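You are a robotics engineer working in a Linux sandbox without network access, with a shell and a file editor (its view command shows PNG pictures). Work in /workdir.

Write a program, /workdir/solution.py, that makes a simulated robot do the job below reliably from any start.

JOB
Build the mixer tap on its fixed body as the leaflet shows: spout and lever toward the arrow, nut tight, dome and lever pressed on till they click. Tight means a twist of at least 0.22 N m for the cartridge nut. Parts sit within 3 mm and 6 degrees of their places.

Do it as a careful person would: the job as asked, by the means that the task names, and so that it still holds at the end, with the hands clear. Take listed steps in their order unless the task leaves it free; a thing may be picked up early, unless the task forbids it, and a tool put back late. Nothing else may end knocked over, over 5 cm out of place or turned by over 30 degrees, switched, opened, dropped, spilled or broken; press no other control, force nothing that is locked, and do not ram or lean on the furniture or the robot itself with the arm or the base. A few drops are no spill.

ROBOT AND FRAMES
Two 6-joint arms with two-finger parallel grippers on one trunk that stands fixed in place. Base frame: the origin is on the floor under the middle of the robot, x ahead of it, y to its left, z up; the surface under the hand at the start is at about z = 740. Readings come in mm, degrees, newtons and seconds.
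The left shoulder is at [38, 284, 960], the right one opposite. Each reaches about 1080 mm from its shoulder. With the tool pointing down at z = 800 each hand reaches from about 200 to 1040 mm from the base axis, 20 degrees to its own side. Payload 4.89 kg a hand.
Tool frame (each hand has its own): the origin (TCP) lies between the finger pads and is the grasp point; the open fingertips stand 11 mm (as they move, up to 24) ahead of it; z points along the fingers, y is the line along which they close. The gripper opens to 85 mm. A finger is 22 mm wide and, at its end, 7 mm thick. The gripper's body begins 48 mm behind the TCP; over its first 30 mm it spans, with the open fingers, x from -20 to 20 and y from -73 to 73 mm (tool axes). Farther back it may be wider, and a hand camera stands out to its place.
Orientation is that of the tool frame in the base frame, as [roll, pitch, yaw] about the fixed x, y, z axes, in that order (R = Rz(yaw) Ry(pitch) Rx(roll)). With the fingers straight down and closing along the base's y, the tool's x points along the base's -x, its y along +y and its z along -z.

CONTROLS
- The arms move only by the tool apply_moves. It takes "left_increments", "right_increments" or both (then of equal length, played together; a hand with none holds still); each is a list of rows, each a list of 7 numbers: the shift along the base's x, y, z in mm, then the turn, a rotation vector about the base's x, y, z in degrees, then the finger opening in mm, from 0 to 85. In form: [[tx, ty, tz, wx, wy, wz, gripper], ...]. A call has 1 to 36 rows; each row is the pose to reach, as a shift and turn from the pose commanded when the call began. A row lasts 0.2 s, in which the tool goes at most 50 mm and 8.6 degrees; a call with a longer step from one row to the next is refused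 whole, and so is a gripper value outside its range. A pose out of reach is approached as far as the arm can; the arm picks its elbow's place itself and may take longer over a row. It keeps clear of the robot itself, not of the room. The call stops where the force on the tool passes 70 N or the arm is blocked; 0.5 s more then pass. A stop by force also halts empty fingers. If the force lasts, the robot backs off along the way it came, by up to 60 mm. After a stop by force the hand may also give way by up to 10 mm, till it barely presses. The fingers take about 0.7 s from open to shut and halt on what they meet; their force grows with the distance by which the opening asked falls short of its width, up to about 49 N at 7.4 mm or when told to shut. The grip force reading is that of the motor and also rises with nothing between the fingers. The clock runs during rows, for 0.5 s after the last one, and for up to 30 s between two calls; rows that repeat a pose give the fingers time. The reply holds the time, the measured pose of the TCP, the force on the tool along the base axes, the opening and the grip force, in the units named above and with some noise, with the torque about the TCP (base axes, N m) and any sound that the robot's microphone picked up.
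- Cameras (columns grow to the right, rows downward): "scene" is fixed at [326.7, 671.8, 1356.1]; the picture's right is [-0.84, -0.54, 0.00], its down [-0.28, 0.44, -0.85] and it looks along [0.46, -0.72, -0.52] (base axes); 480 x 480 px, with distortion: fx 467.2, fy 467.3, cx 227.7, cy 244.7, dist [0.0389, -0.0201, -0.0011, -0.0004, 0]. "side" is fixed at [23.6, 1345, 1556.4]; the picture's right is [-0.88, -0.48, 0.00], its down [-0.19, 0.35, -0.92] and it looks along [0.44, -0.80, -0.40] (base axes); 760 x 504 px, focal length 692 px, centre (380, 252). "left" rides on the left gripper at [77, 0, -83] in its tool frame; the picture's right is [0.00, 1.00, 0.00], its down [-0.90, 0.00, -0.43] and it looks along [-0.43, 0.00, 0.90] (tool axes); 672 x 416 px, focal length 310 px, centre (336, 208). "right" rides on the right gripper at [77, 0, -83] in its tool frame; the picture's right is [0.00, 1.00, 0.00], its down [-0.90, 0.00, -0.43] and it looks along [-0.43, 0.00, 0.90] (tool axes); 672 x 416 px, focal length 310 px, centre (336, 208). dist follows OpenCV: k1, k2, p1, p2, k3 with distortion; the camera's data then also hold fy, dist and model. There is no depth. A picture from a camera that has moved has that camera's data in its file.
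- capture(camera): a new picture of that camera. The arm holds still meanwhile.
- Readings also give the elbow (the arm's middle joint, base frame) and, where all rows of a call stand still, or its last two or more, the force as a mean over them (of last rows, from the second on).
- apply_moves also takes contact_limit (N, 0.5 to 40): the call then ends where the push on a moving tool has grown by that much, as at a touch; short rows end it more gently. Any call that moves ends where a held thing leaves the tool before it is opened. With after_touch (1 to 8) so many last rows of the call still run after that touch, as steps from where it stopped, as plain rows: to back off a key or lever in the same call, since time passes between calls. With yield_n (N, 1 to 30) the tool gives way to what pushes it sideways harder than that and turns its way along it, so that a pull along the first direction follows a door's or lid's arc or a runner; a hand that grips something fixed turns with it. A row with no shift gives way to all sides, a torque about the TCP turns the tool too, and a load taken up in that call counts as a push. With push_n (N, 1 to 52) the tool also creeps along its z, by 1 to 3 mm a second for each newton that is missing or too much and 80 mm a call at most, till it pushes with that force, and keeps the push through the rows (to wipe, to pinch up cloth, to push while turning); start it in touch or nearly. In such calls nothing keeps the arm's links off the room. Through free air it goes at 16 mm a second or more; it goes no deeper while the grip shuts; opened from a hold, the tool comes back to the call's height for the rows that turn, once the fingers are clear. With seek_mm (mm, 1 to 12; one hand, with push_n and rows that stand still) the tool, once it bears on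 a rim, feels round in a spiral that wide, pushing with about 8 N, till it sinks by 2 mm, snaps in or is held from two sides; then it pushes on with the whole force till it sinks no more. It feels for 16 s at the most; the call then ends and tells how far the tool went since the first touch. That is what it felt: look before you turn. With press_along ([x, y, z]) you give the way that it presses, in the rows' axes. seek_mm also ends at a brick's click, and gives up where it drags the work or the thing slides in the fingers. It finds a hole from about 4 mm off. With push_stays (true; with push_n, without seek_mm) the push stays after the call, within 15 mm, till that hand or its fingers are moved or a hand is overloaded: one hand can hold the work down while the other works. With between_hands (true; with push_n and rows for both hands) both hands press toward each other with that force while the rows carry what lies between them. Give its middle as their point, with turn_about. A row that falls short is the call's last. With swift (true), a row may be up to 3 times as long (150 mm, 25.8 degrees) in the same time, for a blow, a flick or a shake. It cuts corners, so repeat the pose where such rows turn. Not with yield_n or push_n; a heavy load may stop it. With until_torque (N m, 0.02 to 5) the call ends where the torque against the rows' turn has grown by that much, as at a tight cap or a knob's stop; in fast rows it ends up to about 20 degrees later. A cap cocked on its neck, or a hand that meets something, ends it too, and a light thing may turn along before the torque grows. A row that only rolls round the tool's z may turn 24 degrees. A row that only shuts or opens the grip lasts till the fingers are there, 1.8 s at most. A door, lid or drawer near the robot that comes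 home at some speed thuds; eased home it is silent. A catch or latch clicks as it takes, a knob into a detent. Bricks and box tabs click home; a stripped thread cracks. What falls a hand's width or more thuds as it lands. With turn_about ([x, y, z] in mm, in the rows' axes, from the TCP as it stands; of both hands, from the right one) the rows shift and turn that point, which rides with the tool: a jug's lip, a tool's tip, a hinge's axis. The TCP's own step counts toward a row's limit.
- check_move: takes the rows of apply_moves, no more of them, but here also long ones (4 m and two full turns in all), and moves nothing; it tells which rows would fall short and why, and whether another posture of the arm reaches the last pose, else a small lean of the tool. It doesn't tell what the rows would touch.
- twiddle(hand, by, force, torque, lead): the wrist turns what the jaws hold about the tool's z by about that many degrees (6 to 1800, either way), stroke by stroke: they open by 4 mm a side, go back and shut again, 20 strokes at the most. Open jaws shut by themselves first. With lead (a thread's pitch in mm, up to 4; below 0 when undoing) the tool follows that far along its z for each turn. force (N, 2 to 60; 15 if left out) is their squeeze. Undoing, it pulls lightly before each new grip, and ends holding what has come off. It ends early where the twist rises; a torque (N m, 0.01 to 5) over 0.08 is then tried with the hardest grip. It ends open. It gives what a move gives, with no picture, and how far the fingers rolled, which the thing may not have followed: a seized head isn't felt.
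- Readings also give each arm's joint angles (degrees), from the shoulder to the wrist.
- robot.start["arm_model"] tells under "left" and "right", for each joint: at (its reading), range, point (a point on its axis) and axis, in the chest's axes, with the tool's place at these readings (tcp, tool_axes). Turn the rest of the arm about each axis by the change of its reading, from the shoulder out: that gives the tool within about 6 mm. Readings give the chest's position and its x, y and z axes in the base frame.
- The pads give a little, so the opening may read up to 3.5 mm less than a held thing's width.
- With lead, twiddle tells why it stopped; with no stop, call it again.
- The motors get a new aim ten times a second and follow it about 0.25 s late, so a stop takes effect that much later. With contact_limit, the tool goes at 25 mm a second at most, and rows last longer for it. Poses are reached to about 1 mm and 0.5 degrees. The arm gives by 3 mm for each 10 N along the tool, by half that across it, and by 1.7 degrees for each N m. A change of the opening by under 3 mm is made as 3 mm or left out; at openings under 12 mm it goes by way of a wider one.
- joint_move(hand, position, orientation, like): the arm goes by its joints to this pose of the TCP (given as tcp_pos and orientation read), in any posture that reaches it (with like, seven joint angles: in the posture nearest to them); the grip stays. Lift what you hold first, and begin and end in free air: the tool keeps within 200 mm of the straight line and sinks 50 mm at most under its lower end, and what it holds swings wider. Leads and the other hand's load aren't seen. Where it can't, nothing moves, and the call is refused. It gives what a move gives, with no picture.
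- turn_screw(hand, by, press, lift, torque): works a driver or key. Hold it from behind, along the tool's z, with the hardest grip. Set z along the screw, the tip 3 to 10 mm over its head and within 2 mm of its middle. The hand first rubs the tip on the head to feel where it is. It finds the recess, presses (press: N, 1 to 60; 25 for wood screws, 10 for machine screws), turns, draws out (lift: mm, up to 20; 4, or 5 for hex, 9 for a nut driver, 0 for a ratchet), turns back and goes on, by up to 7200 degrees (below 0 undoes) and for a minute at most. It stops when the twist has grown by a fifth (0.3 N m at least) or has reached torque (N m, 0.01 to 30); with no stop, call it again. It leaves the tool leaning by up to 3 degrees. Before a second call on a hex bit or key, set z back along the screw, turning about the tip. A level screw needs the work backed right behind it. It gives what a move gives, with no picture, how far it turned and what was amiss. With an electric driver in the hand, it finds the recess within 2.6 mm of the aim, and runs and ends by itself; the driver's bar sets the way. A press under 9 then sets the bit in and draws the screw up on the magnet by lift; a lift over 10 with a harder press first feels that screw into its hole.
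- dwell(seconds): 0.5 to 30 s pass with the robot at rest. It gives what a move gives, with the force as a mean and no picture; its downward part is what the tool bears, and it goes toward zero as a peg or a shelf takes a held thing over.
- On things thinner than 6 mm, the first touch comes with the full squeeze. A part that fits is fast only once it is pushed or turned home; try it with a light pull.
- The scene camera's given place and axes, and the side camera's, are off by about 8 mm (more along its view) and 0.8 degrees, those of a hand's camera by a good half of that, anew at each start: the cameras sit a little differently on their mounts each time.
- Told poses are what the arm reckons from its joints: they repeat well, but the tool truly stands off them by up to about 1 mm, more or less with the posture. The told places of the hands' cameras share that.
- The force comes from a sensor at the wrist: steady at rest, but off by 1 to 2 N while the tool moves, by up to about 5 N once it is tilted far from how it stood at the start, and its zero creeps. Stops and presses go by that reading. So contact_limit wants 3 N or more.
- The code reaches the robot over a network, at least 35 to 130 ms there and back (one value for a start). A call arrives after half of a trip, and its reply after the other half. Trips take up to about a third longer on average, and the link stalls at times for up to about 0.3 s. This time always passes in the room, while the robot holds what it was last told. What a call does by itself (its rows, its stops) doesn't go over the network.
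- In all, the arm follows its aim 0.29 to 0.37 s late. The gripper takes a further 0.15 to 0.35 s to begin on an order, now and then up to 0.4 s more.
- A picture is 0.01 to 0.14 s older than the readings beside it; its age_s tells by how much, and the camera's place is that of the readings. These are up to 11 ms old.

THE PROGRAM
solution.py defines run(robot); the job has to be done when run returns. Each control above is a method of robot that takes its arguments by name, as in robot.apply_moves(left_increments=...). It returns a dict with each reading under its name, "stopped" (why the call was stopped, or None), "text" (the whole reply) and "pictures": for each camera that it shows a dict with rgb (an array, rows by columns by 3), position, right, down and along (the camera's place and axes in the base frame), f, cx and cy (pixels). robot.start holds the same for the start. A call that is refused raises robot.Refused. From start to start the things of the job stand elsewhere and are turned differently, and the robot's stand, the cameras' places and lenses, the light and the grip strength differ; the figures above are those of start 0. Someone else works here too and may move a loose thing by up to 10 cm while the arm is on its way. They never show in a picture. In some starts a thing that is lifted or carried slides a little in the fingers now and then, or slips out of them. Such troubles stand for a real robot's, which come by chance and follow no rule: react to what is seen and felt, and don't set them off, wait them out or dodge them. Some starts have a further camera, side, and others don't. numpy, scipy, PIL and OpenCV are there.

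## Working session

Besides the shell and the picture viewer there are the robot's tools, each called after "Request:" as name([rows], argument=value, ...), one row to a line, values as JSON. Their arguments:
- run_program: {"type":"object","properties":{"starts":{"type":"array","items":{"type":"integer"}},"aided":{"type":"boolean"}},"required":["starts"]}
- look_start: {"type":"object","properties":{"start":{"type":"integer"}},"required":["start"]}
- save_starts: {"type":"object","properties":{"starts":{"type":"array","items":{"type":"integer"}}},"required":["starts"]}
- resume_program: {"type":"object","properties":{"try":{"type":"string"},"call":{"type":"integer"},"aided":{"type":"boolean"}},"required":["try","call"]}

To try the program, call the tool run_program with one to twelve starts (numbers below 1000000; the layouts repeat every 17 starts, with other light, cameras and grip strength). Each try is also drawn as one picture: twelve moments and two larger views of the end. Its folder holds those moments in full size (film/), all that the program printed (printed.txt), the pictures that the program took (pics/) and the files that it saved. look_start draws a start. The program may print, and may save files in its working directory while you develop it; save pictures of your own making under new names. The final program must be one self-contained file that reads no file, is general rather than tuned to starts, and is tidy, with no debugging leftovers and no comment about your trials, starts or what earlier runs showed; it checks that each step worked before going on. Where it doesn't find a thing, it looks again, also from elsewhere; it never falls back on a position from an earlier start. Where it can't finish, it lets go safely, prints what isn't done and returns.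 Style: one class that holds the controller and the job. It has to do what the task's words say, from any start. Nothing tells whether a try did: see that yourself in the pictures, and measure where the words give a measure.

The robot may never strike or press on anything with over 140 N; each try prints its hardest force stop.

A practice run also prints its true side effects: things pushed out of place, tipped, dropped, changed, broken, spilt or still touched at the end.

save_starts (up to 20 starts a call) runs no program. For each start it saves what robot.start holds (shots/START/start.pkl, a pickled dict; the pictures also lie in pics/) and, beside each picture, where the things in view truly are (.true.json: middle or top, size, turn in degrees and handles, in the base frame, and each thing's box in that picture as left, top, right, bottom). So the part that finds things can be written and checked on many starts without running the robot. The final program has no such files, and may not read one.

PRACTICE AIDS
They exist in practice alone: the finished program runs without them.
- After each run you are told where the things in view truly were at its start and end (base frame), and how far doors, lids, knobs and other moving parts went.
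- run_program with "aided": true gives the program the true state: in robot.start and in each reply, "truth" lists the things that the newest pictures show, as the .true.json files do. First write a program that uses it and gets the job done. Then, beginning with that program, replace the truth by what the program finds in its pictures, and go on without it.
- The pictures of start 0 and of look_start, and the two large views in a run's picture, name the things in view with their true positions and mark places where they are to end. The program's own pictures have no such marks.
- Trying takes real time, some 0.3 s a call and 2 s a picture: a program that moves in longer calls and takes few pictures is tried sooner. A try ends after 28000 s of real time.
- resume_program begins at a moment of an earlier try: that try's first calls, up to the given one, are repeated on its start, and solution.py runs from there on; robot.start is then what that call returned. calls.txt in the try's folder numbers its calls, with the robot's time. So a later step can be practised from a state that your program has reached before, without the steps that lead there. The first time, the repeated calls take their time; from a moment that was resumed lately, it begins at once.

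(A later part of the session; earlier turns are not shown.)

```bash
cd /workdir/dev && sed -n 1,420p p2.py
```

```text
class TapBuilder:
    """The robot's controls, what is known of the table, and the steps of the job."""

    ATTEMPTS = 7

    def __init__(self, robot):
        self.robot, self.state = robot, robot.start
        self.opening, self.skew = dict.fromkeys(SIDE, 85.), dict.fromkeys(SIDE, np.zeros(6))
        self.mount, self.wood = {}, dict.fromkeys(SIDE, 0.)
        self.body, self.fixtures, self.loose, self.built, self.done = None, {}, {}, {}, []
        self.holder = self.held = self.held_width = self.in_hand = None
        self.doubted, self.troubles, self.fast = [], 0, False

    # Controls

    def call(self, control, **arguments):
        """Runs a control and tells whether it ran to its end."""
        self.state = getattr(self.robot, control)(**arguments)
        self.fast |= any(word in str(self.state.get('heard')) for word in ('snap', 'click'))
        if self.holder and self.width(self.holder) < self.held_width - 3.5:
            name, self.holder, self.held = self.held, None, None
            raise RuntimeError(f'the {name} left the fingers')
        return not self.state['stopped']

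    def rows(self, hand, steps, **options):
        rows = [[*map(float, step), float(self.opening[hand])] for step in steps]
        return self.call('apply_moves', **{hand + '_increments': rows}, **options)

    def tool(self, hand):
        axes = Rotation.from_euler('xyz', self.state[hand + '_orientation'], degrees=True).as_matrix()
        return nudged(pose(self.state[hand + '_tcp_pos'], axes), self.skew[hand])

    def width(self, hand):
        return self.state[hand + '_gripper_width']

    def force(self, hand):
        self.rows(hand, np.zeros((3, 6)))
        return np.array(self.state[hand + '_force'])

    def grip(self, hand, opening):
        if abs(opening - self.opening[hand]) > 1:
            self.opening[hand] = np.clip(opening, 0, 85)
            self.rows(hand, np.zeros((3, 6)))

    def release(self):
        hand, self.holder, self.held = self.holder, None, None
        self.grip(hand, self.held_width + 16)

    def shift(self, hand, step, pace=10., **options):
        """A short straight move, by a shift or a shift and turn, at so many mm a row."""
        step = np.r_[step, 0, 0, 0][:6]
        count = int(min(max(size(step[:3]) / pace, size(step[3:]) / 5), 34)) + 1
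        return self.rows(hand, [step * min(k / count, 1) for k in range(1, count + 2)], **options)

    def push(self, force, rows=10):
        """Pushes along the left tool's z, and tells how far it sank."""
        before = self.tool('left')[2, 3]
        self.rows('left', np.zeros((rows, 6)), push_n=force)
        return before - self.tool('left')[2, 3]

    def look(self, hand):
        picture = self.robot.capture(camera=hand)['pictures'][hand]
        U, _, V = np.linalg.svd(np.array([picture[axis] for axis in ('right', 'down', 'along')]).T)
        tool = pose(picture['position'], U @ V) @ inv(CAMERA)
        self.skew[hand] = self.skew[hand] + step_to(self.tool(hand), tool)
        view = dict(tool=tool, f=picture['f'], centre=np.array([picture['cx'], picture['cy']]) - .5,
                    image=np.sqrt(picture['rgb'].astype(np.float32) / 255 + .02), hues=hues(picture['rgb']),
                    fingers=moved(fingers(self.width(hand)), tool))
        return self.developed(hand, view)

    def developed(self, hand, view, margin=5):
        view = dict(view, T=view['tool'] @ self.mount.get(hand, CAMERA))
        return dict(view, colours=colour_maps(view['hues'] - self.wood[hand]), free=free_pixels(view, margin))

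    # Moving about

    def scene(self, without=None):
        """Everything that stands on the table."""
        parts = [moved(PARTS[name].shape, T) for name, T in [*self.loose.items(), *self.built.items()]
                 if name not in (without, self.held)]
        return sum([*self.fixtures.values(), *parts], [])

    def travel(self, hand, goal):
        """Goes to a tool pose, or as far above it as keeps the hand and its load clear of the scene."""
        points = np.vstack(hand_skin(round(self.width(hand))))
        if self.holder == hand:
            points = np.vstack([points, place(self.in_hand, skin(PARTS[self.held].shape, 3))])
        heights = np.maximum(widened(height_map(self.scene()), 14), 780 if self.holder else 815)
        wide = widened(heights, 40)
        path = route(hand, self.tool(hand), goal, 25)
        need = np.array([T[2, 3] + max(0, 12 - gap_under(place(T, points), heights),
                                       60 - gap_under(posture(hand, T)[2], wide)) for T in path])
        apart = np.abs(np.arange(len(path)) - np.arange(len(path))[:, None])
        levels = (need - 20 * np.maximum(apart - 1, 0)).max(1)
        lift = levels[0] - path[0][2, 3]
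        if lift > 3 and not self.shift(hand, lift * Z):
            raise RuntimeError(f'the {hand} hand was stopped as it rose')
        start, path = self.tool(hand), [raised(T, z - T[2, 3]) for T, z in zip(path, levels)][1:]
        path += [raised(path[-1], z - levels[-1]) for z in np.linspace(levels[-1], need[-1], 3)]
        while path:
            stretch, path = path[:20], path[20:]
            if not self.rows(hand, [step_to(start, T) for T in stretch]):
                raise RuntimeError(f'the {hand} hand was stopped on its way')
            start = stretch[-1]

    def creep(self, hand, goal):
        """Goes gently and straight to a tool pose nearby."""
        step = step_to(self.tool(hand), goal)
        if size(step[:2]) > 40 or size(step[3:]) > 20:
            raise RuntimeError(f'the {hand} hand did not get to its place')
        if size(step[:3]) > .8 or size(step[3:]) > 1:
            self.shift(hand, step, 5, contact_limit=6)
        if size(step_to(self.tool(hand), goal)[:3]) > 3:
            raise RuntimeError(f'the {hand} hand met something')

    def back_off(self, hand):
        self.shift(hand, step_to(self.tool(hand), self.tool(hand) @ BACK))

    def park(self, hand):
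        if size(self.tool(hand)[:3, 3] - PARKED[hand]) > 20:
            self.travel(hand, pointing_down(PARKED[hand]))

    def use(self, hand, opening):
        """Gets the other hand out of the way, and opens this one in free air."""
        self.park('left' if hand == 'right' else 'right')
        if abs(opening - self.opening[hand]) > 1:
            self.travel(hand, self.tool(hand))
            self.grip(hand, opening)

    # Looking

    def survey(self, hand, offset):
        """Views of the table from all round. The first good set also calibrates the camera."""
        self.use(hand, 85)
        views = []
        for x, y, z, yaw, lean in SURVEY[hand]:
            self.travel(hand, pointing_down(offset + (x, y, z), yaw, lean))
            views.append(self.look(hand))
        if hand not in self.mount:
            mount, mismatch = calibrate([self.developed(hand, view, 24) for view in views], CAMERA)
            if mismatch > 1:
                raise RuntimeError(f'the {hand} camera could not be calibrated')
            self.mount[hand] = mount
            self.wood[hand] = np.median([view['hues'][10:240:4, 100:570:4] for view in views], (0, 1, 2))
        return [self.developed(hand, view) for view in views]

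    def map_table(self):
        """Finds the fixtures and the parts that are not done, each time from somewhat other places."""
        offset = turn(140 * self.troubles * Z) @ X * 25 * (self.troubles > 0)
        views = self.survey('right', offset) + self.survey('left', offset)
        slices = functools.cache(functools.partial(level_slice, views))
        if self.body is None:
            self.body = find_body(views, slices)
        peg = candidates(views, slices, PEG, [(pose(TABLE * Z), CELLS)], range(0, 360, 5))[0][1]
        self.fixtures.update(block=moved(BLOCK + BRACKETS, self.body), body=moved(BODY, self.body),
                             peg=moved(PEG, peg), leaflet=moved(LEAFLET, find_leaflet(views, slices)))
        self.find_parts(views, slices)
        rings = np.array([T[:3, 3] for name, T in self.loose.items() if 'ring' in name and abs(T[2, 3] - RAILS) < 1.5])
        if len(rings) > 1 and 'rest' not in self.fixtures:
            along = np.linalg.svd(rings - rings.mean(0))[2][0]
            self.fixtures['rest'] = moved(REST, pose(rings.mean(0), turn(heading(along) * Z)))

    def find_parts(self, views, slices):
        """Looks for the parts as they are laid out, and for those that are missing or gave trouble in any lie.
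        Of two like rings the later one is served first, since the earlier one may be on the tap."""
        def offers(name, found, share):
            return [(share * merit * .7 ** sum(other == name and size(at - T[:3, 3]) < 15 for other, at in self.doubted),
                     name, T) for merit, T in found]

        names, fixtures = [name for name in PARTS if name not in self.done][::-1], sum(self.fixtures.values(), [])
        offered = sum([offers(name, find_upright(views, slices, PARTS[name], fixtures), 1) for name in names], [])
        upright = assign(offered, fixtures, self.body, SURE)
        for name in names:
            if name not in upright or self.troubles and name == names[-1]:
                others = sum([moved(PARTS[other].shape, T) for other, T in upright.items() if other != name], [])
                offered += offers(name, find_fallen(views, slices, PARTS[name], fixtures, others), .85)
        self.loose = assign(offered, fixtures, self.body, LIKELY)
        for name in assign(offered, fixtures, self.body, SURE):
            self.built.pop(name, None)

    def track(self, name, views, spins=(0,)):
        """Measures a loose part again from close by."""
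        T = self.loose[name]
        T, quality = best_fit(views, PARTS[name].shape, T, [(0, 0, 0, *spin * T[:3, 2]) for spin in spins],
                              FIRM if name == 'spout' or tilt_of(T) > 1 else FLAT, self.scene(name), (9, 6, 4, 2.5, 1.5))
        if quality < .35:
            self.doubted.append((name, self.loose[name][:3, 3]))
            raise RuntimeError(f'the {name} is not where it was seen')
        self.loose[name] = T

    def find_lug(self):
        """Looks at each side of the cartridge in turn, to tell which one has the lug."""
        T, views = self.loose['cartridge'], []
        bearing = posture('left', pointing_down(T[:3, 3]))[0]
        self.use('left', PARTS['cartridge'].width + 20)
        for roll in sorted(wrap(heading(T[:3, 0]) - bearing + np.arange(4) * 90)):
            self.travel('left', pointing_down(T[:3, 3] + 105 * Z, bearing + np.clip(roll, -ROLL, ROLL)))
            views.append(self.look('left'))
        self.track('cartridge', views)
        sides = [self.loose['cartridge'] @ pose(axes=turn(yaw * Z)) for yaw in (0, 90, 180, 270)]
        evidence = [lug_evidence(max(views, key=lambda view: local(T, view['T'][:3, 3])[0]), T) for T in sides]
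        if max(evidence) < .08:
            raise RuntimeError("the cartridge's lug was not seen")
        self.loose['cartridge'] = sides[np.argmax(evidence)]

    def measure_hold(self, view):
        """Measures how the part lies in the fingers, and tells whether the view showed it.
        It is taken to have turned in them only if that fits clearly better."""
        to_tool = inv(view['tool'])
        views = [dict(view, T=to_tool @ view['T'], tool=np.eye(4), fingers=moved(view['fingers'], to_tool))]
        shape, others = PARTS[self.held].shape, moved(self.scene(), to_tool)
        spin = .02 if self.held == 'cartridge' else 3
        T, quality = fit(views, shape, self.in_hand, (2, 1, .3, .02, .02, spin), others=others)
        span = (0,) if quality > .45 else (-1, 0, 1)
        steps = [(4 * x, 0, 4 * z, 0, 12 * tilt, 0) for x, z, tilt in itertools.product(span, repeat=3)]
        slid, better = best_fit(views, shape, self.in_hand, steps, (2, 1, .3, .05, 3, spin), others)
        if better > quality + .08:
            T, quality = slid, better
        if quality > .3:
            self.in_hand = T
        return quality > .3

    def measure_tap(self, views):
        """Measures where the tap's axis stands as the left hand sees it, past the part that it holds."""
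        shapes = {name: moved(PARTS[name].shape, self.built[name]) for name in self.done}
        inner = sum([shapes.pop(name, []) for name in ('cartridge', 'nut', 'dome')], [])
        views = [dict(view, fingers=view['fingers'] + moved(PARTS[self.held].shape, view['tool'] @ self.in_hand))
                 for view in views]
        T, quality = fit(views, BODY + moved(inner, inv(self.body)), self.body, (3, 3, .02, .01, .01, .01),
                         (4, 2.5, 1.5, 1.5), sum(shapes.values(), []))
        if quality > .25 and size(T[:3, 3] - self.body[:3, 3]) < 4:
            self.built = {name: T @ inv(self.body) @ seat for name, seat in self.built.items()}
            self.body = T

    def find_on_tap(self, name, lifts=(0,), spins=(0,)):
        """Looks at the tap, and gives the pose of a part on its axis and how well that fits."""
        if name == 'spout':
            tool, slack = self.built[name] @ pointing_down((110, 0, 150), 180), (1, 1, .02, .02, .02, 9)
        else:
            yaw, slack = (0, 20, -20)[self.troubles % 3], (.02, .02, 9, .02, .02, 9)
            tool = pointing_down(self.body[:3, 3] + turn(yaw * Z) @ (-45, 0, 130), yaw)
        self.use('left', 85)
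        self.travel('left', tool)
        steps = [(0, 0, lift, 0, 0, spin) for lift in lifts for spin in spins]
        return best_fit([self.look('left')], PARTS[name].shape, self.built[name], steps, slack, self.scene(name))

    # Taking and putting down

    def seat(self, name, in_hand=None):
        """The pose of a part on the tap. A round part is turned so that the hand stands at ease."""
        part = PARTS[name]
        if part.aim is not None:
            return self.body @ pose(part.seat * Z, turn(part.aim * Z))
        return pose(self.body[:3, 3] + part.seat * Z, turn(-yaw_of(inv(in_hand)) * Z))

    def plan_grip(self, name):
        """The best way to take a part: one from which it can be mounted directly, or else be set down well."""
        part, T, plans = PARTS[name], self.loose[name], []
        lies = [resting(part.shape, axes) for axes in part.lies]
        for cost, width, grip in part.grips:
            tool = T @ grip
            if lean_of(tool) > STEEPEST:
                continue
            cost += lean_of(tool) + abs(wrap(yaw_of(tool) - 50 * self.troubles)) / 40
            if (width == part.width and lean_of(grip) < 1 and lean_of(tool) < 28
                    and posture('left', self.seat(name, inv(grip)) @ grip)[1]):
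                plans.append(Plan(cost, 'left', width, tool, True))
            cost += 70 + landing(lies, width, grip)[0]
            plans += [Plan(cost, hand, width, tool, False) for hand in SIDE if cost < np.inf]
        return roomiest(plans, self.scene(name), moved(part.shape, T))

    def hover(self, name):
        plan = self.plan_grip(name)
        self.use(plan.hand, plan.width + 20)
        self.travel(plan.hand, plan.tool @ BACK)
        return plan

    def take(self, name):
        """Grips a part, and tells whether it can be mounted from this grip."""
        spins = range(-30, 46, 15) if name in ('cartridge', 'nut') else (0,)
        self.track(name, [self.look(self.hover(name).hand)], spins)
        if name == 'cartridge' and self.plan_grip(name).direct:
            self.find_lug()
        _, hand, width, tool, direct = self.hover(name)
        grip = inv(self.loose[name]) @ tool
        self.creep(hand, tool @ BACK)
        self.creep(hand, tool)
        self.track(name, [self.look(hand)])
        self.creep(hand, self.loose[name] @ grip)
        if 'ring' in name:
            self.reach_under(hand, name, width)
        self.grip(hand, width - (6 if 'ring' in name else 10))
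        if abs(self.width(hand) - width) > 2:
            self.doubted.append((name, self.loose[name][:3, 3]))
            self.grip(hand, width + 20)
            raise RuntimeError(f'the fingers did not shut on the {name}')
        self.holder, self.held, self.held_width, self.in_hand = hand, name, self.width(hand), inv(grip)
        self.in_hand[[0, 2], 3] = local(self.tool(hand), self.loose.pop(name)[:3, 3])[[0, 2]]
        self.built.pop(name, None)
        return direct

    def reach_under(self, hand, name, width):
        """Takes the fingertips below a ring's foot, or down onto what it lies on, so that they cannot ride up it."""
        depth = place(self.tool(hand), hand_skin(width)[0])[:, 2].min() - self.loose[name][2, 3] + 3
        if depth > 1.5:
            self.grip(hand, width + 8)
            self.shift(hand, -depth * Z, 1, contact_limit=4)

    def put_down(self):
        """Sets the held part on a free place of the table in reach of the left hand, upright if the grip allows."""
        hand, name, part = self.holder, self.held, PARTS[self.held]
        self.travel(hand, self.tool(hand))
        self.measure_hold(self.look(hand))
        now, grip = self.tool(hand) @ self.in_hand, inv(self.in_hand)
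        lies = [landing([resting(part.shape, axes) for axes in part.lies], self.held_width, grip),
                (600, resting(part.shape, now[:3, :3]))]
        room = distance_transform_edt(height_map(self.scene() + moved(SPOUT, self.seat('spout'))) <= TABLE) * CELL
        points, plans = skin(part.shape, 12), []
        for (cost, lie), x, y, yaw in itertools.product(lies, range(460, 721, 20), range(-180, 421, 20), range(0, 360, 30)):
            T = pose((x, y, 0), turn(yaw * Z)) @ lie
            spots, step = place(T, points), step_to(now, T)
            free = min(room[cell_of(spots)].min(), 75)
            if cost < np.inf and free > 25 and np.hypot(x - 60, y - 420) < 860 and spots[:, 0].min() > 420:
                cost += size(step[:3]) / 20 + size(step[3:]) / 10 - free
                plans.append(Plan(cost, hand, self.held_width, T @ grip, False))
        tool = roomiest(plans, self.scene()).tool
        self.travel(hand, tool)
        self.touch_down(hand, tool)
        self.loose[name] = tool @ self.in_hand
        self.built.pop(name, None)
        self.release()
        self.back_off(hand)

    def touch_down(self, hand, tool):
        """Goes down from above a tool pose till it meets something at about that height."""
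        if self.shift(hand, step_to(self.tool(hand), raised(tool, 8)), 5, contact_limit=5):
            self.shift(hand, -12 * Z, 1.5, contact_limit=4)

    def spout_hinders(self, name):
        """Whether a part lies close under the mounted spout, or the hands have no room to take it."""
        shadow = widened(height_map(moved(SPOUT[1:], self.built['spout'])), 35)
        with contextlib.suppress(RuntimeError):
            self.plan_grip(name)
            return gap_under(place(self.loose[name], skin(PARTS[name].shape, 6)), shadow) < -30
        return True

    def fetch(self, name):
        """Gets a part into the left hand, in a grip from which it can be mounted."""
        if name not in self.loose:
            raise RuntimeError(f'the {name} was not found')
        if 'spout' in self.done and self.spout_hinders(name):
            self.swing(-np.copysign(50, local(self.seat('spout'), self.loose[name][:3, 3])[1]))
        for _ in range(4):
            if self.take(name):
                return
            self.put_down()
        raise RuntimeError(f'the left hand cannot take the {name}')

    # Mounting

    def present(self, name, miss):
        """Holds the part over the tap and in line with it, but for a small miss along the tool's x."""
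        def goal():
            return raised(self.seat(name, self.in_hand), 94 - PARTS[name].seat) @ inv(self.in_hand) @ pose(miss * X)

        views = []
        for aside in ((-40, 40, 0), (0, 0, 0)):
            self.travel('left', goal() @ pose(aside))
            views.append(self.look('left'))
            if not self.measure_hold(views[-1]) or lean_of(self.in_hand) > 5:
                raise RuntimeError(f'the {name} does not lie right in the fingers')
            self.measure_tap(views)
        self.shift('left', step_to(self.tool('left'), goal()) * (1, 1, 0, 1, 1, 1))

    def foot(self):
        """The height of the held part's foot over that of the body."""
        return (self.tool('left') @ self.in_hand)[2, 3] - self.body[2, 3]

    def way_left(self):
        """How far the held part has yet to go down till it bears, or till the hand can follow no farther."""
        part, height = PARTS[self.held], self.tool('left')[2, 3] - self.body[2, 3]
        return min(self.foot() - part.seat - part.proud, height - tip(part.width) - part.seat - 1.5, height - 42)

    def lower(self):
        """Lowers the part, slowly till it is past the body's rim and giving way to what guides it.
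        Tells whether it got there."""
        unloaded = self.force('left')
        for _ in range(10):
            if self.way_left() < 1:
                break
            depth, pace = (self.foot() - 74, 1.5) if self.foot() > 75 else (np.inf, 4)
            if self.shift('left', -min(depth, self.way_left()) * Z, pace, contact_limit=5) or self.way_left() < 1:
                continue
            before = self.way_left()
            self.shift('left', -3 * Z, 1)
            force = self.force('left') - unloaded
            if size(force[:2]) > 2.5:
                self.shift('left', .15 * force * (1, 1, 0))
            elif before - self.way_left() < .7:
                break
        seen = self.measure_hold(self.look('left'))
        T = self.tool('left') @ self.in_hand
        return seen and self.way_left() < 3 and size(T[:2, 3] - self.body[:2, 3]) < 4.5 and tilt_of(T) < 8

    def put_on(self, name):
        """Takes a part from the table and sets it on the tap."""
        self.fetch(name)
        self.built[name], self.fast = self.seat(name, self.in_hand), False
        for miss in (0, 1.2, -1.2):
            self.present(name, miss)
            if self.lower():
                break
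        else:
            raise RuntimeError(f'the {name} does not go on')
        self.built[name] = self.seat(name, self.in_hand)
        if name == 'cartridge':
            self.push_home()
        if name != 'nut':
```

```bash
cd /workdir/dev && sed -n 421,1000p p2.py; cat p3.py p4.py mk.sh
```

```text
            self.release()

    def push_home(self):
        """Pushes the cartridge in till more force takes it no deeper."""
        force, seat = 16, PARTS['cartridge'].seat
        for _ in range(14):
            if self.push(force) < .5:
                if force > 50 or force > 25 and self.foot() < seat + 2:
                    break
                force = min(force + 9, 52)
        home = self.foot() < seat + 4
        self.shift('left', .3 * max(self.force('left')[2], 0) * Z)
        if not home:
            raise RuntimeError('the cartridge does not go home')

    def tighten(self):
        """Screws the nut down till the twist reaches the torque."""
        if not self.holder:
            self.loose['nut'] = self.find_on_tap('nut', (0, 5), (0, 15))[0]
            self.take('nut')
            self.built['nut'] = self.seat('nut', self.in_hand)
        self.push(6, 4)
        self.holder = self.held = None
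        for _ in range(4):
            self.call('twiddle', hand='left', by=900, force=20, torque=NUT_TORQUE, lead=NUT_LEAD)
            self.opening['left'], self.fast = self.width('left'), 'torque' in str(self.state['stopped'])
            if self.fast:
                return
        raise RuntimeError('the nut does not come tight')

    def press_on(self, name):
        """Presses the dome or the lever down with the fingertips till it clicks."""
        opening, top = PRESSED[name]
        self.use('left', opening)
        tool = pointing_down(self.built[name][:3, 3] + (top + tip(opening)) * Z, yaw_of(self.tool('left')))
        self.travel('left', tool)
        self.touch_down('left', tool)
        for force in (15, 24, 33, 42, 52, 52):
            self.push(force, 8)
            if self.fast:
                return
        raise RuntimeError(f'the {name} does not click')

    def spout_angle(self):
        return step_to(self.seat('spout'), self.built['spout'])[5]

    def swing(self, angle):
        """Turns the mounted spout by its outlet, to this angle from the arrow."""
        spouts = [self.seat('spout') @ pose(axes=turn(a * Z)) for a in np.linspace(self.spout_angle(), angle, 24)]
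        tools = [T @ SPOUT[2]['T'] @ pointing_down((72 + tip(28)) * Z, 180) for T in spouts]
        self.use('left', 50)
        self.travel('left', tools[0])
        self.creep('left', tools[0])
        self.grip('left', 28)
        self.rows('left', [step_to(self.tool('left'), T) for T in tools], contact_limit=20)
        self.built['spout'] = spouts[np.argmin([size((T - self.tool('left'))[:3, 3]) for T in tools])]
        self.grip('left', 50)

    def aim_spout(self):
        """Sees to it that the spout points toward the arrow."""
        for tolerance in (1, 1.5, 2, 3):
            T, quality = self.find_on_tap('spout', spins=(-3, 0, 3))
            if quality < .25:
                raise RuntimeError('the spout is not seen in its seat')
            self.built['spout'] = T
            if abs(self.spout_angle()) < tolerance:
                return
            self.swing(0)
        raise RuntimeError('the spout does not stay toward the arrow')

    def lies_on_tap(self, name):
        """Whether a part that was last known over the tap has come to sit on it, ready to be made fast.
        If it stands proud or askew there, it counts as loose."""
        part = PARTS[name]
        lifts = (0,) if name == 'spout' else (0, 5, part.proud + 3)
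        T, quality = self.find_on_tap(name, lifts, range(-60, 61, 6) if part.period == 360 else (0, 15))
        step = step_to(self.built[name], T)
        if quality < .38 and not self.fast:
            return False
        if not self.fast and (step[2] > (9 if name == 'nut' else 3.5) or name == 'lever' and abs(step[5]) > 4):
            self.loose[name] = T
            return False
        if name == 'spout':
            self.built[name] = T
        self.loose.pop(name, None)
        return True

    # The job

    def mount_part(self, name):
        if name not in self.built or not self.lies_on_tap(name):
            self.put_on(name)
        if name == 'nut' and not self.fast:
            self.tighten()
        if name in PRESSED and not self.fast:
            self.press_on(name)
        if name != 'spout':
            T, quality = self.find_on_tap(name, (0, 5))
            if quality < .25 or not -3 < T[2, 3] - self.built[name][2, 3] < 3.5:
                raise RuntimeError(f'the {name} is not seen in its seat')
        if name in ('spout', 'lever') or 'spout' in self.done and abs(self.spout_angle()) > 3:
            self.aim_spout()

    def free_hands(self):
        """Sets down what is held, and draws leaning fingers back from what may be between them."""
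        if self.holder:
            self.put_down()
        for hand in SIDE:
            if lean_of(self.tool(hand)) > 5:
                self.back_off(hand)

    def persist(self, name):
        """Mounts a part. After any trouble it frees the hands, looks over the table anew and tries again."""
        self.fast = False
        for attempt in range(self.ATTEMPTS):
            try:
                if attempt or not self.done:
                    self.free_hands()
                    self.map_table()
                self.mount_part(name)
                return True
            except (RuntimeError, self.robot.Refused) as trouble:
                print(f'Trouble with the {name}: {trouble}.')
                self.troubles += 1
        return False

    def stand_clear(self):
        """Lets go, at worst on whatever is below the hand, and parks both hands."""
        with contextlib.suppress(RuntimeError, self.robot.Refused):
            self.free_hands()
        with contextlib.suppress(RuntimeError, self.robot.Refused):
            if self.holder:
                self.shift(self.holder, -200 * Z, contact_limit=5)
                self.release()
        for hand in SIDE:
            with contextlib.suppress(RuntimeError, self.robot.Refused):
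                self.park(hand)

    def build(self):
        for name in PARTS:
            if not self.persist(name):
                break
            self.done.append(name)
        self.stand_clear()
        left = [name for name in PARTS if name not in self.done]
        print('Not done: ' + ', '.join(left) + '.' if left else 'The tap is built.')


def run(robot):
    TapBuilder(robot).build()


# ---- development only ----
import pickle, time, sys, traceback
np.set_printoptions(suppress=True, linewidth=220, precision=2)
import builtins
OUT = open('log.txt', 'w')
def print(*a):
    builtins.print(*a, file=OUT, flush=True)
    if str(a[0]).startswith(('Trouble', 'Not', 'END', 'The tap', 'TORT', 'Traceback')): builtins.print(*a)
LOG = []; CUR = {'n': 0, 'b': None}
def P(T): return f"({T[0,3]:.1f},{T[1,3]:.1f},{T[2,3]:.1f}|t{tilt_of(T):.1f} y{heading(T[:3,0]):.1f})"
def PT(T): return f"({T[0,3]:.1f},{T[1,3]:.1f},{T[2,3]:.1f}|l{lean_of(T):.1f} y{yaw_of(T):.1f})"
_fit = fit
def fit(views, shape, T, slack, reaches=(6, 4, 2.5, 1.5, 1.5), others=()):
    R, q = _fit(views, shape, T, slack, reaches, others)
    f = sys._getframe(1)
    while f.f_code.co_name in ('<listcomp>', 'best_fit'): f = f.f_back
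    who = f.f_code.co_name
    if who not in ('candidates', 'find_body'):
        LOG.append(dict(who=who, views=[{k: v[k] for k in ('T', 'tool', 'f', 'centre', 'fingers', 'n', 'wood')} for v in views], shape=shape, T0=T, T=R, q=q, slack=slack, others=others, held=CUR['b'].held))
        CUR['fits'] = CUR.get('fits', []) + [(q, who, [v['n'] for v in views], step_to(T, R), R)]
    return R, q
def flush():
    F = CUR.pop('fits', [])
    if F:
        q, who, n, d, R = max(F, key=lambda f: f[0])
        if who == 'measure_hold': print(f'   hold x{len(F)} pic{n} stiff q{F[0][0]:.2f} d{F[0][3]} best q{q:.2f} d{d} -> {PT(CUR["b"].in_hand)}')
        else: print(f'   {who} x{len(F)} pic{n} q{q:.2f} d{d} -> {P(R)}')
_le = lug_evidence
def lug_evidence(*a):
    c = _le(*a); print(f'   lug {c:.2f}'); return c
_ff, _fu = find_fallen, find_upright
def find_fallen(*a):
    c = _ff(*a); print('   fallen', [n for n in PARTS if PARTS[n] is a[2]], *[f'{m:.2f}{P(T)}' for m, T in c[:3]]); return c
def find_upright(*a):
    c = _fu(*a)
    if CUR['b'].troubles or c[0][0] < .45: print('   upright', [n for n in PARTS if PARTS[n] is a[2]], *[f'{m:.2f}{P(T)}' for m, T in c[:3]])
    return c
class Dev(TapBuilder):
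    def look(self, hand):
        v = super().look(hand); CUR['n'] += 1; v['n'] = CUR['n']; return v
    def developed(self, hand, view, margin=5):
        return dict(super().developed(hand, view, margin), wood=self.wood[hand])
    def call(self, control, **a):
        hand = a.get('hand') or ('left' if 'left_increments' in a else 'right')
        try: return super().call(control, **a)
        except RuntimeError:
            print('   SLIP at', self.state[hand + '_tcp_pos']); raise
        finally:
            CUR['calls'] = CUR.get('calls', 0) + 1
            s = self.state; opt = {k: v for k, v in a.items() if not k.endswith('increments')}
            if s['stopped'] or s.get('heard') or 'push_n' in opt or control != 'apply_moves':
                print(f"   [{CUR['calls'] + CUR['n']}] {hand} {opt} {s[hand+'_tcp_pos']} F{s[hand+'_force']} w{self.width(hand)} {s.get('heard') or ''} {s.get('fingers rolled','')} {(s['stopped'] or '')[:75]}")
    def force(self, hand):
        f = super().force(hand); print('   force', f, 'z', self.state[hand + '_tcp_pos'][2]); return f
    def present(self, name, miss):
        if TORTURE.get(name):
            kind, *arg = TORTURE[name].pop(0); print('TORTURE', name, kind, arg)
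            if kind == 'drop':   # x, y, height of the foot, turn of the part
                T = pose((arg[0], arg[1], 740 + arg[2]), turn(arg[3]) @ self.seat(name, self.in_hand)[:3, :3])
                self.travel('left', T @ inv(self.in_hand))
            else:
                Dev0(self, name, miss)
                self.shift('left', (0, 0, arg[0], 0, 0, 0), 5, contact_limit=4)
                if arg[1]: self.shift('left', (0, 0, 0, 0, 0, arg[1]))
            self.release(); self.rows('left', np.zeros((5, 6)))
            raise RuntimeError('tortured')
        return Dev0(self, name, miss)
def wrapped(name):
    f = getattr(TapBuilder, name)
    def g(self, *a, **k):
        if name in ('take', 'put_down', 'present', 'map_table', 'press_on', 'swing', 'tighten', 'lies_on_tap'): print(f"{name} {a[:1]} [{CUR.get('calls', 0) + CUR['n']}] t={self.state['time_s']:.0f} cpu={time.process_time():.0f}")
        try: r = f(self, *a, **k)
        finally: flush()
        if name == 'plan_grip': print(f'   plan {r.hand} c{r.cost:.0f} w{r.width} {PT(r.tool)} direct={r.direct}')
        if name == 'lower': print(f'   lower {r} left {self.way_left():.1f} at {P(self.tool("left") @ self.in_hand)}')
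        if name == 'take': print(f'   shut w{self.width(self.holder)} f{self.state[self.holder + "_grasp_force"]} F{self.state[self.holder + "_force"]}')
        if name == 'put_down': print('   down', PT(self.tool('left')), PT(self.tool('right')), *[f'{k}{P(T)}' for k, T in list(self.loose.items())[-1:]])
        if name == 'find_on_tap': print(f'   ON TAP {a[0]} dz {r[0][2,3] - self.built[a[0]][2,3]:.1f} yaw {step_to(self.built[a[0]], r[0])[5]:.1f}')
        if name == 'map_table': print('   body', P(self.body), *[f'{k}{P(T)}' for k, T in self.loose.items()], list(self.built))
        return r
    return g
for _n in ('take', 'put_down', 'map_table', 'press_on', 'plan_grip', 'lower', 'find_on_tap', 'measure_hold', 'measure_tap', 'track', 'swing', 'tighten', 'lies_on_tap'): setattr(Dev, _n, wrapped(_n))
Dev0 = wrapped('present')
def run(robot):
    CUR['b'] = b = Dev(robot)
    try: b.build()
    except Exception: print(traceback.format_exc())
    finally:
        print(f"END t={b.state['time_s']:.0f} cpu={time.process_time():.0f} pics={CUR['n']} troubles={b.troubles}")
        pickle.dump(dict(log=LOG, mount=b.mount, wood=b.wood), open('log.pkl', 'wb'))
TORTURE = {'nut': [('tap', -30, 0)], 'lever': [('drop', 560, 250, 60, [0, 48, 0])]}
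cd /workdir/dev; if [ "$1" = final ]; then cat p1.py p1b.py p2.py > ../solution.py; else cat p1.py p1b.py p2.py p3.py p4.py > ../solution.py; fi; python -m py_compile ../solution.py && wc -l ../solution.py
```

```bash
cd /workdir/dev && echo "TORTURE = {}" > p4.py && ls ../runs | tail -5; grep -n "" ../runs/023_start77/log.txt | sed -n 55,175p | cut -c1-220
```

```text
021_start58
022_start60
022_start64
023_start65
023_start77
55:   track x1 pic[36] q0.76 d[-0.83  0.49  0.    0.   -0.    0.  ] -> (662.3,-74.7,761.0|t0.0 y-0.0)
56:   plan left c2 w53 (662.3,-74.7,778.4|l0.0 y-80.0) direct=True
57:   track x1 pic[37] q0.80 d[-0.33  0.12 -0.02  0.01  0.    0.01] -> (662.0,-74.6,761.0|t0.0 y0.0)
58:   shut w53.2 f27.3 F[-0.7, 0.3, 0.3]
59:present ('upper slip ring',) [131] t=285 cpu=77
60:   hold x2 pic[38] stiff q0.65 d[-0.29  0.19  0.35 -0.    0.    0.  ] best q0.65 d[-0.12  0.17  0.18 -0.    0.5   0.01] -> (0.1,0.2,17.6|l0.0 y-80.0)
61:   measure_tap x1 pic[38] q0.65 d[ 0.02 -0.08  0.   -0.   -0.   -0.  ] -> (724.9,170.7,778.0|t0.0 y90.0)
62:   hold x2 pic[39] stiff q0.68 d[-0.08 -0.01  0.02 -0.    0.    0.  ] best q0.68 d[-0.07 -0.02  0.01 -0.    0.04  0.01] -> (0.1,0.2,17.6|l0.0 y-80.0)
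63:   measure_tap x1 pic[38, 39] q0.59 d[-0.01  0.01 -0.   -0.   -0.   -0.  ] -> (724.8,170.7,778.0|t0.0 y90.0)
64:   force [ 0.9 -0.3  0.1] z 891.1
65:   hold x2 pic[40] stiff q0.62 d[ 0.1   0.08  0.11  0.    0.   -0.  ] best q0.63 d[ 0.36  0.07  0.09  0.    1.14 -0.04] -> (0.2,0.3,17.7|l0.0 y-80.0)
66:   lower True left -0.1 at (724.4,170.9,844.1|t0.3 y80.0)
67:   find_on_tap x2 pic[41] q0.64 d[ 0.    0.   -0.44 -0.    0.   -0.01] -> (724.8,170.7,839.6|t0.0 y80.0)
68:   ON TAP upper slip ring dz -0.4 yaw -0.0
69:   plan left c170 w36 (762.6,347.8,786.7|l40.0 y9.3) direct=False
70:swing (np.float64(50.0),) [148] t=312 cpu=82
71:take ('cartridge',) [155] t=335 cpu=82
72:   plan left c2 w9 (752.5,346.2,817.8|l0.0 y-70.7) direct=True
73:   track x6 pic[42] q0.76 d[ 0.42 -0.22  0.   -0.   -0.    0.73] -> (753.0,346.0,740.0|t0.0 y20.0)
74:   plan left c2 w9 (753.0,346.0,817.8|l0.0 y-70.0) direct=True
75:   track x1 pic[43, 44, 45, 46] q0.69 d[-0.52  0.23  0.   -0.   -0.   -0.97] -> (752.4,346.2,740.0|t0.0 y19.1)
76:   lug 0.29
77:   lug -0.22
78:   lug -0.28
79:   lug -0.16
80:   plan left c2 w9 (752.4,346.2,817.8|l0.0 y-70.9) direct=True
81:   track x1 pic[47] q0.75 d[ 0.01 -0.06  0.    0.   -0.   -0.41] -> (752.5,346.2,740.0|t0.0 y18.7)
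82:   shut w8.7 f47.4 F[0.4, -0.5, 0.1]
83:present ('cartridge',) [173] t=373 cpu=85
84:   hold x2 pic[48] stiff q0.48 d[ 0.87  0.    0.03 -0.    0.    0.  ] best q0.49 d[ 1.01 -0.    0.03 -0.    1.52  0.  ] -> (0.2,0.0,78.1|l0.0 y-90.0)
85:   measure_tap x1 pic[48] q0.71 d[-0.49 -0.22  0.    0.   -0.    0.  ] -> (724.3,170.5,778.0|t0.0 y90.0)
86:   hold x2 pic[49] stiff q0.52 d[ 0.37 -0.14  0.03 -0.    0.    0.  ] best q0.56 d[ 0.93  0.44 -0.02  0.01  3.34 -0.  ] -> (0.6,-0.1,78.1|l0.0 y-90.0)
87:   measure_tap x1 pic[48, 49] q0.65 d[ 0.04 -0.    0.    0.    0.    0.  ] -> (724.4,170.5,778.0|t0.0 y90.0)
88:   force [ 0.   0.2 -1. ] z 950.1
89:   [183] left {'contact_limit': 5} [724.4, 169.4, 923.2] F[1.1, -0.1, 0.2] w8.7   stopped in row 4 (left hand): the force on the tool changed by as much as w
90:   force [-0.1  0.3  4.9] z 923.2
91:   hold x2 pic[50] stiff q0.46 d[-0.34 -0.07  0.    0.    0.    0.  ] best q0.53 d[-0.96 -0.01  0.03  0.   -3.22  0.  ] -> (0.3,-0.2,78.1|l0.0 y-90.0)
92:   lower False left 3.5 at (724.7,170.3,844.5|t0.0 y-179.8)
93:present ('cartridge',) [186] t=395 cpu=86
94:   hold x2 pic[51] stiff q0.49 d[ 0.18 -0.03  0.03 -0.    0.    0.  ] best q0.56 d[ 0.1   0.14  0.02  0.   -1.32  0.  ] -> (0.4,-0.2,78.1|l0.0 y-90.0)
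95:   measure_tap x1 pic[51] q0.71 d[0.37 0.02 0.   0.   0.   0.  ] -> (724.7,170.5,778.0|t0.0 y90.0)
96:   hold x2 pic[52] stiff q0.46 d[0.4  0.12 0.02 0.   0.   0.  ] best q0.53 d[ 0.32  0.2   0.    0.   -0.95  0.  ] -> (0.9,-0.1,78.2|l0.0 y-90.0)
97:   measure_tap x1 pic[51, 52] q0.61 d[ 0.03 -0.01 -0.    0.    0.    0.  ] -> (724.8,170.5,778.0|t0.0 y90.0)
98:   force [-0.3 -0.2 -0.4] z 950.6
99:   [195] left {'contact_limit': 5} [725.0, 168.8, 923.6] F[0.1, 0.0, 0.2] w8.7   stopped in row 4 (left hand): the force on the tool changed by as much as w
100:   force [-0.7 -0.2  4.6] z 923.6
101:   hold x2 pic[53] stiff q0.45 d[-0.73  0.21 -0.    0.    0.   -0.  ] best q0.45 d[-0.73  0.21 -0.    0.    0.   -0.  ] -> (0.1,0.1,78.1|l0.0 y-90.0)
102:   lower False left 3.7 at (725.1,169.9,844.8|t0.2 y179.8)
103:present ('cartridge',) [198] t=413 cpu=87
104:   hold x2 pic[54] stiff q0.49 d[0.42 0.42 0.   0.   0.   0.  ] best q0.53 d[0.67 0.41 0.   0.01 1.85 0.  ] -> (0.5,0.5,78.1|l0.0 y-90.0)
105:   measure_tap x1 pic[54] q0.70 d[ 0.01  0.27  0.    0.   -0.   -0.  ] -> (724.8,170.7,778.0|t0.0 y90.0)
106:   hold x2 pic[55] stiff q0.54 d[ 0.46  0.07  0.    0.   -0.    0.  ] best q0.55 d[ 0.48  0.05 -0.    0.    0.63  0.  ] -> (1.0,0.6,78.2|l0.0 y-90.0)
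107:   measure_tap x1 pic[54, 55] q0.68 d[-0.08  0.03  0.    0.   -0.   -0.  ] -> (724.7,170.8,778.0|t0.0 y90.0)
108:   force [ 0.1  0.  -0.3] z 950.2
109:   [206] left {'contact_limit': 5} [725.6, 171.6, 941.5] F[0.8, -0.1, 0.1] w8.7   stopped in row 10 (left hand): the force on the tool changed by as much as 
110:   force [-0.7 -0.1  6.1] z 941.5
111:   hold x2 pic[56] stiff q0.54 d[-0.23 -0.03 -0.    0.    0.    0.  ] best q0.54 d[-0.23 -0.03 -0.    0.    0.    0.  ] -> (0.8,0.5,78.2|l0.0 y-90.0)
112:   lower False left 21.7 at (725.1,172.8,862.7|t0.6 y179.8)
113:Trouble with the cartridge: the cartridge does not go on.
114:put_down () [209] t=428 cpu=89
115:   hold x2 pic[57] stiff q0.55 d[ 0.09  0.02 -0.    0.    0.    0.  ] best q0.55 d[ 0.09  0.02 -0.    0.    0.    0.  ] -> (0.9,0.6,78.1|l0.0 y-90.0)
116:   SLIP at [560.2, 160.4, 834.6]
117:   [214] left {'contact_limit': 5} [560.2, 160.4, 834.6] F[0.6, -0.8, 2.4] w0.0   stopped in row 10 (left hand): the force on the tool changed by as much as 
118:Trouble with the cartridge: the cartridge left the fingers.
119:map_table () [214] t=440 cpu=91
120:   upright ['lever'] 0.58(915.6,313.6,740.0|t0.0 y107.5) 0.18(876.0,-125.3,758.0|t0.0 y93.1) 0.15(890.0,-13.7,758.0|t0.0 y-114.1)
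121:   upright ['dome'] 0.69(779.3,-78.1,740.0|t0.0 y0.0) 0.14(882.8,-64.9,758.0|t0.0 y-0.0) 0.12(910.8,322.4,740.0|t0.0 y-0.0)
122:   upright ['nut'] 1.10(731.5,-298.5,740.0|t0.0 y19.9) 0.08(715.4,-287.3,740.0|t0.0 y27.0) 0.07(918.2,313.3,740.0|t0.0 y3.5)
123:   upright ['cartridge'] 0.52(570.6,157.9,740.0|t0.0 y71.5) 0.12(896.3,87.3,758.0|t0.0 y106.9) 0.10(892.5,184.8,740.0|t0.0 y155.6)
124:   fallen ['cartridge'] 0.52(570.5,157.6,740.3|t0.5 y70.9) 0.40(570.9,157.8,740.7|t0.2 y-60.6) 0.15(575.2,175.3,743.9|t21.4 y-8.2)
125:   body (724.7,170.8,778.0|t0.0 y90.0) nut(731.5,-298.5,740.0|t0.0 y19.9) dome(779.3,-78.1,740.0|t0.0 y0.0) lever(915.6,313.6,740.0|t0.0 y107.5) cartridge(570.6,157.9,740.0|t0.0 y71.5) ['base ring', 'lower slip ring'
126:   plan left c3 w9 (570.6,157.9,817.8|l0.0 y-18.5) direct=True
127:take ('cartridge',) [257] t=530 cpu=138
128:   plan left c3 w9 (570.6,157.9,817.8|l0.0 y-18.5) direct=True
129:   track x6 pic[75] q0.68 d[ 0.12  0.05 -0.   -0.   -0.    3.74] -> (570.8,158.0,740.0|t0.0 y90.3)
130:   plan left c2 w9 (570.8,158.0,817.8|l0.0 y0.3) direct=True
131:   track x1 pic[76, 77, 78, 79] q0.68 d[-0.   -0.01  0.   -0.01 -0.01 -0.9 ] -> (570.8,157.9,740.0|t0.0 y89.4)
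132:   lug -0.23
133:   lug 0.31
134:   lug -0.28
135:   lug -0.26
136:   plan left c0 w9 (570.7,158.0,817.8|l0.0 y89.4) direct=True
137:   track x1 pic[80] q0.66 d[-0.34 -0.11 -0.    0.   -0.    0.  ] -> (570.4,157.8,740.0|t0.0 y179.4)
138:   shut w8.7 f46.5 F[0.5, -0.7, 0.3]
139:present ('cartridge',) [274] t=595 cpu=141
140:   hold x2 pic[81] stiff q0.74 d[-0.53  0.03  0.03 -0.   -0.   -0.  ] best q0.78 d[-0.59  0.02  0.04 -0.   -0.36 -0.  ] -> (-0.6,0.0,77.0|l0.0 y-90.0)
141:   measure_tap x1 pic[81] q0.70 d[ 0.07 -0.09  0.    0.   -0.    0.  ] -> (724.8,170.7,778.0|t0.0 y90.0)
142:   hold x2 pic[82] stiff q0.73 d[ 0.32 -0.06  0.04  0.    0.   -0.  ] best q0.73 d[ 0.32 -0.06  0.04  0.    0.   -0.  ] -> (-0.3,-0.0,77.1|l0.0 y-90.0)
143:   measure_tap x1 pic[81, 82] q0.66 d[ 0.04  0.03 -0.    0.    0.    0.  ] -> (724.8,170.7,778.0|t0.0 y90.0)
144:   force [ 0.3 -0.3 -0.4] z 949.5
145:   [282] left {'contact_limit': 5} [725.5, 169.1, 934.3] F[0.4, 0.1, -0.6] w8.7   stopped in row 14 (left hand): the force on the tool changed by as much as 
146:   force [ 0.3 -0.2  0. ] z 931.2
147:   hold x2 pic[83] stiff q0.62 d[0.06 0.28 0.02 0.   0.   0.  ] best q0.62 d[0.06 0.28 0.02 0.   0.   0.  ] -> (-0.2,0.3,77.1|l0.0 y-90.0)
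148:   lower True left 0.4 at (725.0,170.7,841.4|t0.0 y180.0)
149:   [288] left {'push_n': 16} [725.4, 168.9, 908.5] F[-1.8, 0.3, 11.7] w8.7   
150:   [289] left {'push_n': 16} [725.5, 169.1, 900.5] F[-2.3, 0.7, 11.2] w8.7   
151:   [290] left {'push_n': 16} [725.5, 168.7, 899.4] F[-2.4, 0.4, 13.5] w8.7   
152:   [291] left {'push_n': 16} [725.5, 168.6, 899.4] F[-3.9, -1.8, 16.2] w8.7   
153:   [292] left {'push_n': 25} [725.5, 168.7, 899.4] F[-5.7, -0.5, 24.0] w8.7   
154:   [293] left {'push_n': 34} [725.5, 168.7, 899.4] F[-8.0, -0.1, 34.4] w8.7   
155:   force [-8.4  0.  34.5] z 899.4
156:   find_on_tap x2 pic[84] q0.66 d[-0.   -0.    0.09  0.   -0.    1.04] -> (724.8,170.7,822.1|t0.0 y-179.0)
157:   ON TAP cartridge dz 0.1 yaw 1.0
158:   find_on_tap x3 pic[85] q0.54 d[-0.85 -0.1   0.   -0.   -0.   -0.27] -> (724.0,170.6,790.0|t0.0 y139.7)
159:   ON TAP spout dz 0.0 yaw -0.3
160:swing (0,) [304] t=650 cpu=143
161:   find_on_tap x3 pic[86] q0.58 d[ 0.18  1.26 -0.   -0.    0.    0.03] -> (725.0,172.0,790.0|t0.0 y90.0)
162:   ON TAP spout dz -0.0 yaw 0.0
163:   plan right c70 w49 (731.5,-298.5,763.6|l0.0 y94.9) direct=False
164:take ('nut',) [317] t=677 cpu=145
165:   plan right c70 w49 (731.5,-298.5,763.6|l0.0 y94.9) direct=False
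166:   track x6 pic[87] q0.76 d[-0.58 -0.61 -0.   -0.    0.    0.15] -> (730.9,-299.1,740.0|t0.0 y-9.9)
167:   plan right c70 w49 (730.9,-299.1,763.6|l0.0 y95.1) direct=False
168:   track x1 pic[88] q0.08 d[-0.46 -0.89 -0.    0.   -0.   -0.14] -> (730.5,-300.0,740.0|t0.0 y-10.1)
169:Trouble with the nut: the nut is not where it was seen.
170:map_table () [327] t=701 cpu=147
171:   upright ['lever'] 0.48(915.1,314.0,740.0|t0.0 y107.5) 0.20(875.1,-124.7,758.0|t0.0 y92.5) 0.15(882.4,-10.8,740.0|t0.0 y89.5)
172:   upright ['dome'] 0.68(779.2,-78.1,740.0|t0.0 y0.0) 0.13(882.5,-63.6,758.0|t0.0 y0.0) 0.12(906.3,314.4,740.0|t0.0 y-0.0)
173:   upright ['nut'] 1.15(665.6,-269.0,740.0|t0.0 y20.6) 0.07(783.7,-78.2,740.0|t0.0 y24.4) 0.06(917.7,314.5,740.0|t0.0 y24.3)
174:   fallen ['nut'] 1.17(665.5,-268.8,740.1|t1.5 y-10.3) 0.92(665.3,-268.6,740.2|t2.4 y53.2) 0.67(665.5,-269.1,755.7|t179.1 y-161.1)
175:   body (724.8,170.7,778.0|t0.0 y90.0) nut(665.6,-269.0,740.0|t0.0 y20.6) dome(779.2,-78.1,740.0|t0.0 y0.0) lever(915.1,314.0,740.0|t0.0 y107.5) ['base ring', 'lower slip ring', 'spout', 'upper slip ring', 'cartridge
```

```bash
cd /workdir/dev && cat lg.py t_plan.py; python lg.py 77 3 3 47 48:hold 49:hold 50:hold 81:hold
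```

```text
import sys,time,pickle,glob,json
exec(open('/workdir/dev/p1.py').read()+open('/workdir/dev/p1b.py').read())
from mont import mont
np.set_printoptions(suppress=True, linewidth=200, precision=2)
def P(T): return f"({T[0,3]:.1f},{T[1,3]:.1f},{T[2,3]:.1f}|t{tilt_of(T) if T[2,2]>0 else 180-tilt_of(T):.1f} y{heading(T[:3,0]):.1f})"
class Run:
    def __init__(s,tag):
        s.d=glob.glob(f'/workdir/runs/{tag}')[0] if '_' in tag else sorted(glob.glob(f'/workdir/runs/*_start{tag}/log.pkl'))[-1][:-8]
        D=pickle.load(open(s.d+'/log.pkl','rb')); s.log,s.mount,s.wood=D['log'],D['mount'],D['wood']
        s.pics=[p for p in sorted(glob.glob(s.d+'/pics/*.png'),key=lambda p:int(p.split('/')[-1].split('_')[0])) if not p.split('/')[-1].startswith('000_')]
    def rgb(s,n): return cv2.imread(s.pics[n-1])[:,:,::-1]
    def view(s,v):
        rgb=s.rgb(v['n']); v=dict(v,rgb=rgb,hues=hues(rgb),image=np.sqrt(rgb.astype(np.float32)/255+.02),colours=colour_maps(hues(rgb)-v['wood']))
        v['free']=free_pixels(dict(v,fingers=v['fingers'][:8]),5); return v
    def raw(s,n,w=85):
        j=json.load(open(s.pics[n-1][:-3]+'json')); h='left' if 'left' in s.pics[n-1].split('/')[-1] else 'right'
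        U,_,V=np.linalg.svd(np.array([j[a] for a in('right','down','along')]).T); tool=pose(j['position'],U@V)@inv(CAMERA)
        return s.view(dict(n=n,tool=tool,T=tool@s.mount[h],f=j['f'],centre=np.array([j['cx'],j['cy']])-.5,fingers=moved(fingers(w),tool),wood=s.wood[h]))
    def best(s,n,who=None):
        c=[e for e in s.log if e['views'][-1]['n']==n and (who is None or who in e['who'])]
        return max(c,key=lambda e:e['q'])
def overlay(v,shape,T,others=(),scale=2,pad=25,dots=True):
    sh=moved(shape,T); eye=v['T'][:3,3]; pts,al=outline(sh,2,eye); k=visible(v,pts,sh+list(others)); pts,al=pts[k],al[k]
    uv=project(v,pts if len(pts) else T[None,:3,3]); lo=np.maximum(uv.min(0)-pad,0).astype(int); hi=(uv.max(0)+pad).astype(int)
    im=cv2.resize((255*(v['rgb'][lo[1]:hi[1],lo[0]:hi[0],::-1]/255.)**.8).astype(np.uint8),None,fx=scale,fy=scale,interpolation=cv2.INTER_CUBIC)
    if dots and len(pts):
        nr=unit(project(v,pts+.1*al)-uv)[:,::-1]*(1,-1); o,c=nearest_edges(v['image'],uv,nr,1.5)
        for p,oo,cc in zip(uv,o,c):
            q=((p-lo+.5)*scale-.5)*4; cv2.circle(im,(int(q[0]),int(q[1])),4,(0,255,0) if abs(oo)<.7 and cc>.4 else (0,0,255),-1,cv2.LINE_AA,2)
    return im
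if __name__=='__main__':
    # lg.py START scale ncols  n[:who] | rN ...
    ims=[];lab=[]; r=Run(sys.argv[1]); sc=float(sys.argv[2])
    for a in sys.argv[4:]:
        if a[0]=='s': r=Run(a[1:]); continue
        if a[0]=='r': ims.append(cv2.resize(r.rgb(int(a[1:]))[:,:,::-1],None,fx=sc/2,fy=sc/2)); lab.append(a); continue
        n,_,who=a.partition(':'); e=r.best(int(n),who or None)
        for v in e['views']: ims.append(overlay(r.view(v),e['shape'],e['T'],e['others'],sc)); lab.append(f"{v['n']} q{e['q']:.2f}")
    mont(ims,int(sys.argv[3]),'/tmp/a.png',1,lab)
import sys,time,pickle,glob
exec(open('p1.py').read()+open('p1b.py').read()+open('p2.py').read())
import data,tr
B=pickle.load(open('body.pkl','rb'))
class R: start=pickle.load(open('../shots/0/start.pkl','rb'))
def setup(s):
    P=pickle.load(open(glob.glob(f'/workdir/runs/00[78]_start{34+s}/views.pkl')[0],'rb')); truth={}
    for p in P.values():
        for t in p['truth']: truth[t['name'],tuple(t['centre'])]=t
    truth=list(truth.values()); b=TapBuilder(R); b.body=pose((*B[s][:2],778),turn(90*Z))
    def tp(n,back,z,dy=90):
        t=[t for t in truth if n in t['name']][0]; Q=turn(Z*(t['yaw']+dy)); return pose((*(np.array(t['centre'])[:2]-back*Q[:2,0]),z),Q)
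    b.fixtures=dict(block=moved(BLOCK+BRACKETS,b.body),body=moved(BODY,b.body),peg=moved(PEG,tp('peg',55,740)),leaflet=moved(LEAFLET,tp('leaflet',96.5,740)),rest=moved(REST,tp('rest',0,761,0)))
    for n,T in tr.truths(truth):
        if n=='slip ring': n='lower slip ring' if 'lower slip ring' not in b.loose else 'upper slip ring'
        b.loose[n]=T
    return b
if __name__=='__main__':
  for s in range(17):
    b=setup(s); o=[]; t0=time.time()
    for n in PARTS:
        try:
            c,h,w,tool,d=b.plan_grip(n); g=inv(b.loose[n])@tool
            o.append(f"{n[:3]} {'D' if d else h[0]} c{c:.0f} w{w:.0f} y{yaw_of(g):.0f} l{lean_of(g):.0f};")
        except RuntimeError as e: o.append(f'{n[:3]} FAIL;')
        b.built[n]=b.seat(n,inv(pointing_down((0,0,0)))); del b.loose[n]
    print(s,*o,f'{time.time()-t0:.0f}s',flush=True)
```

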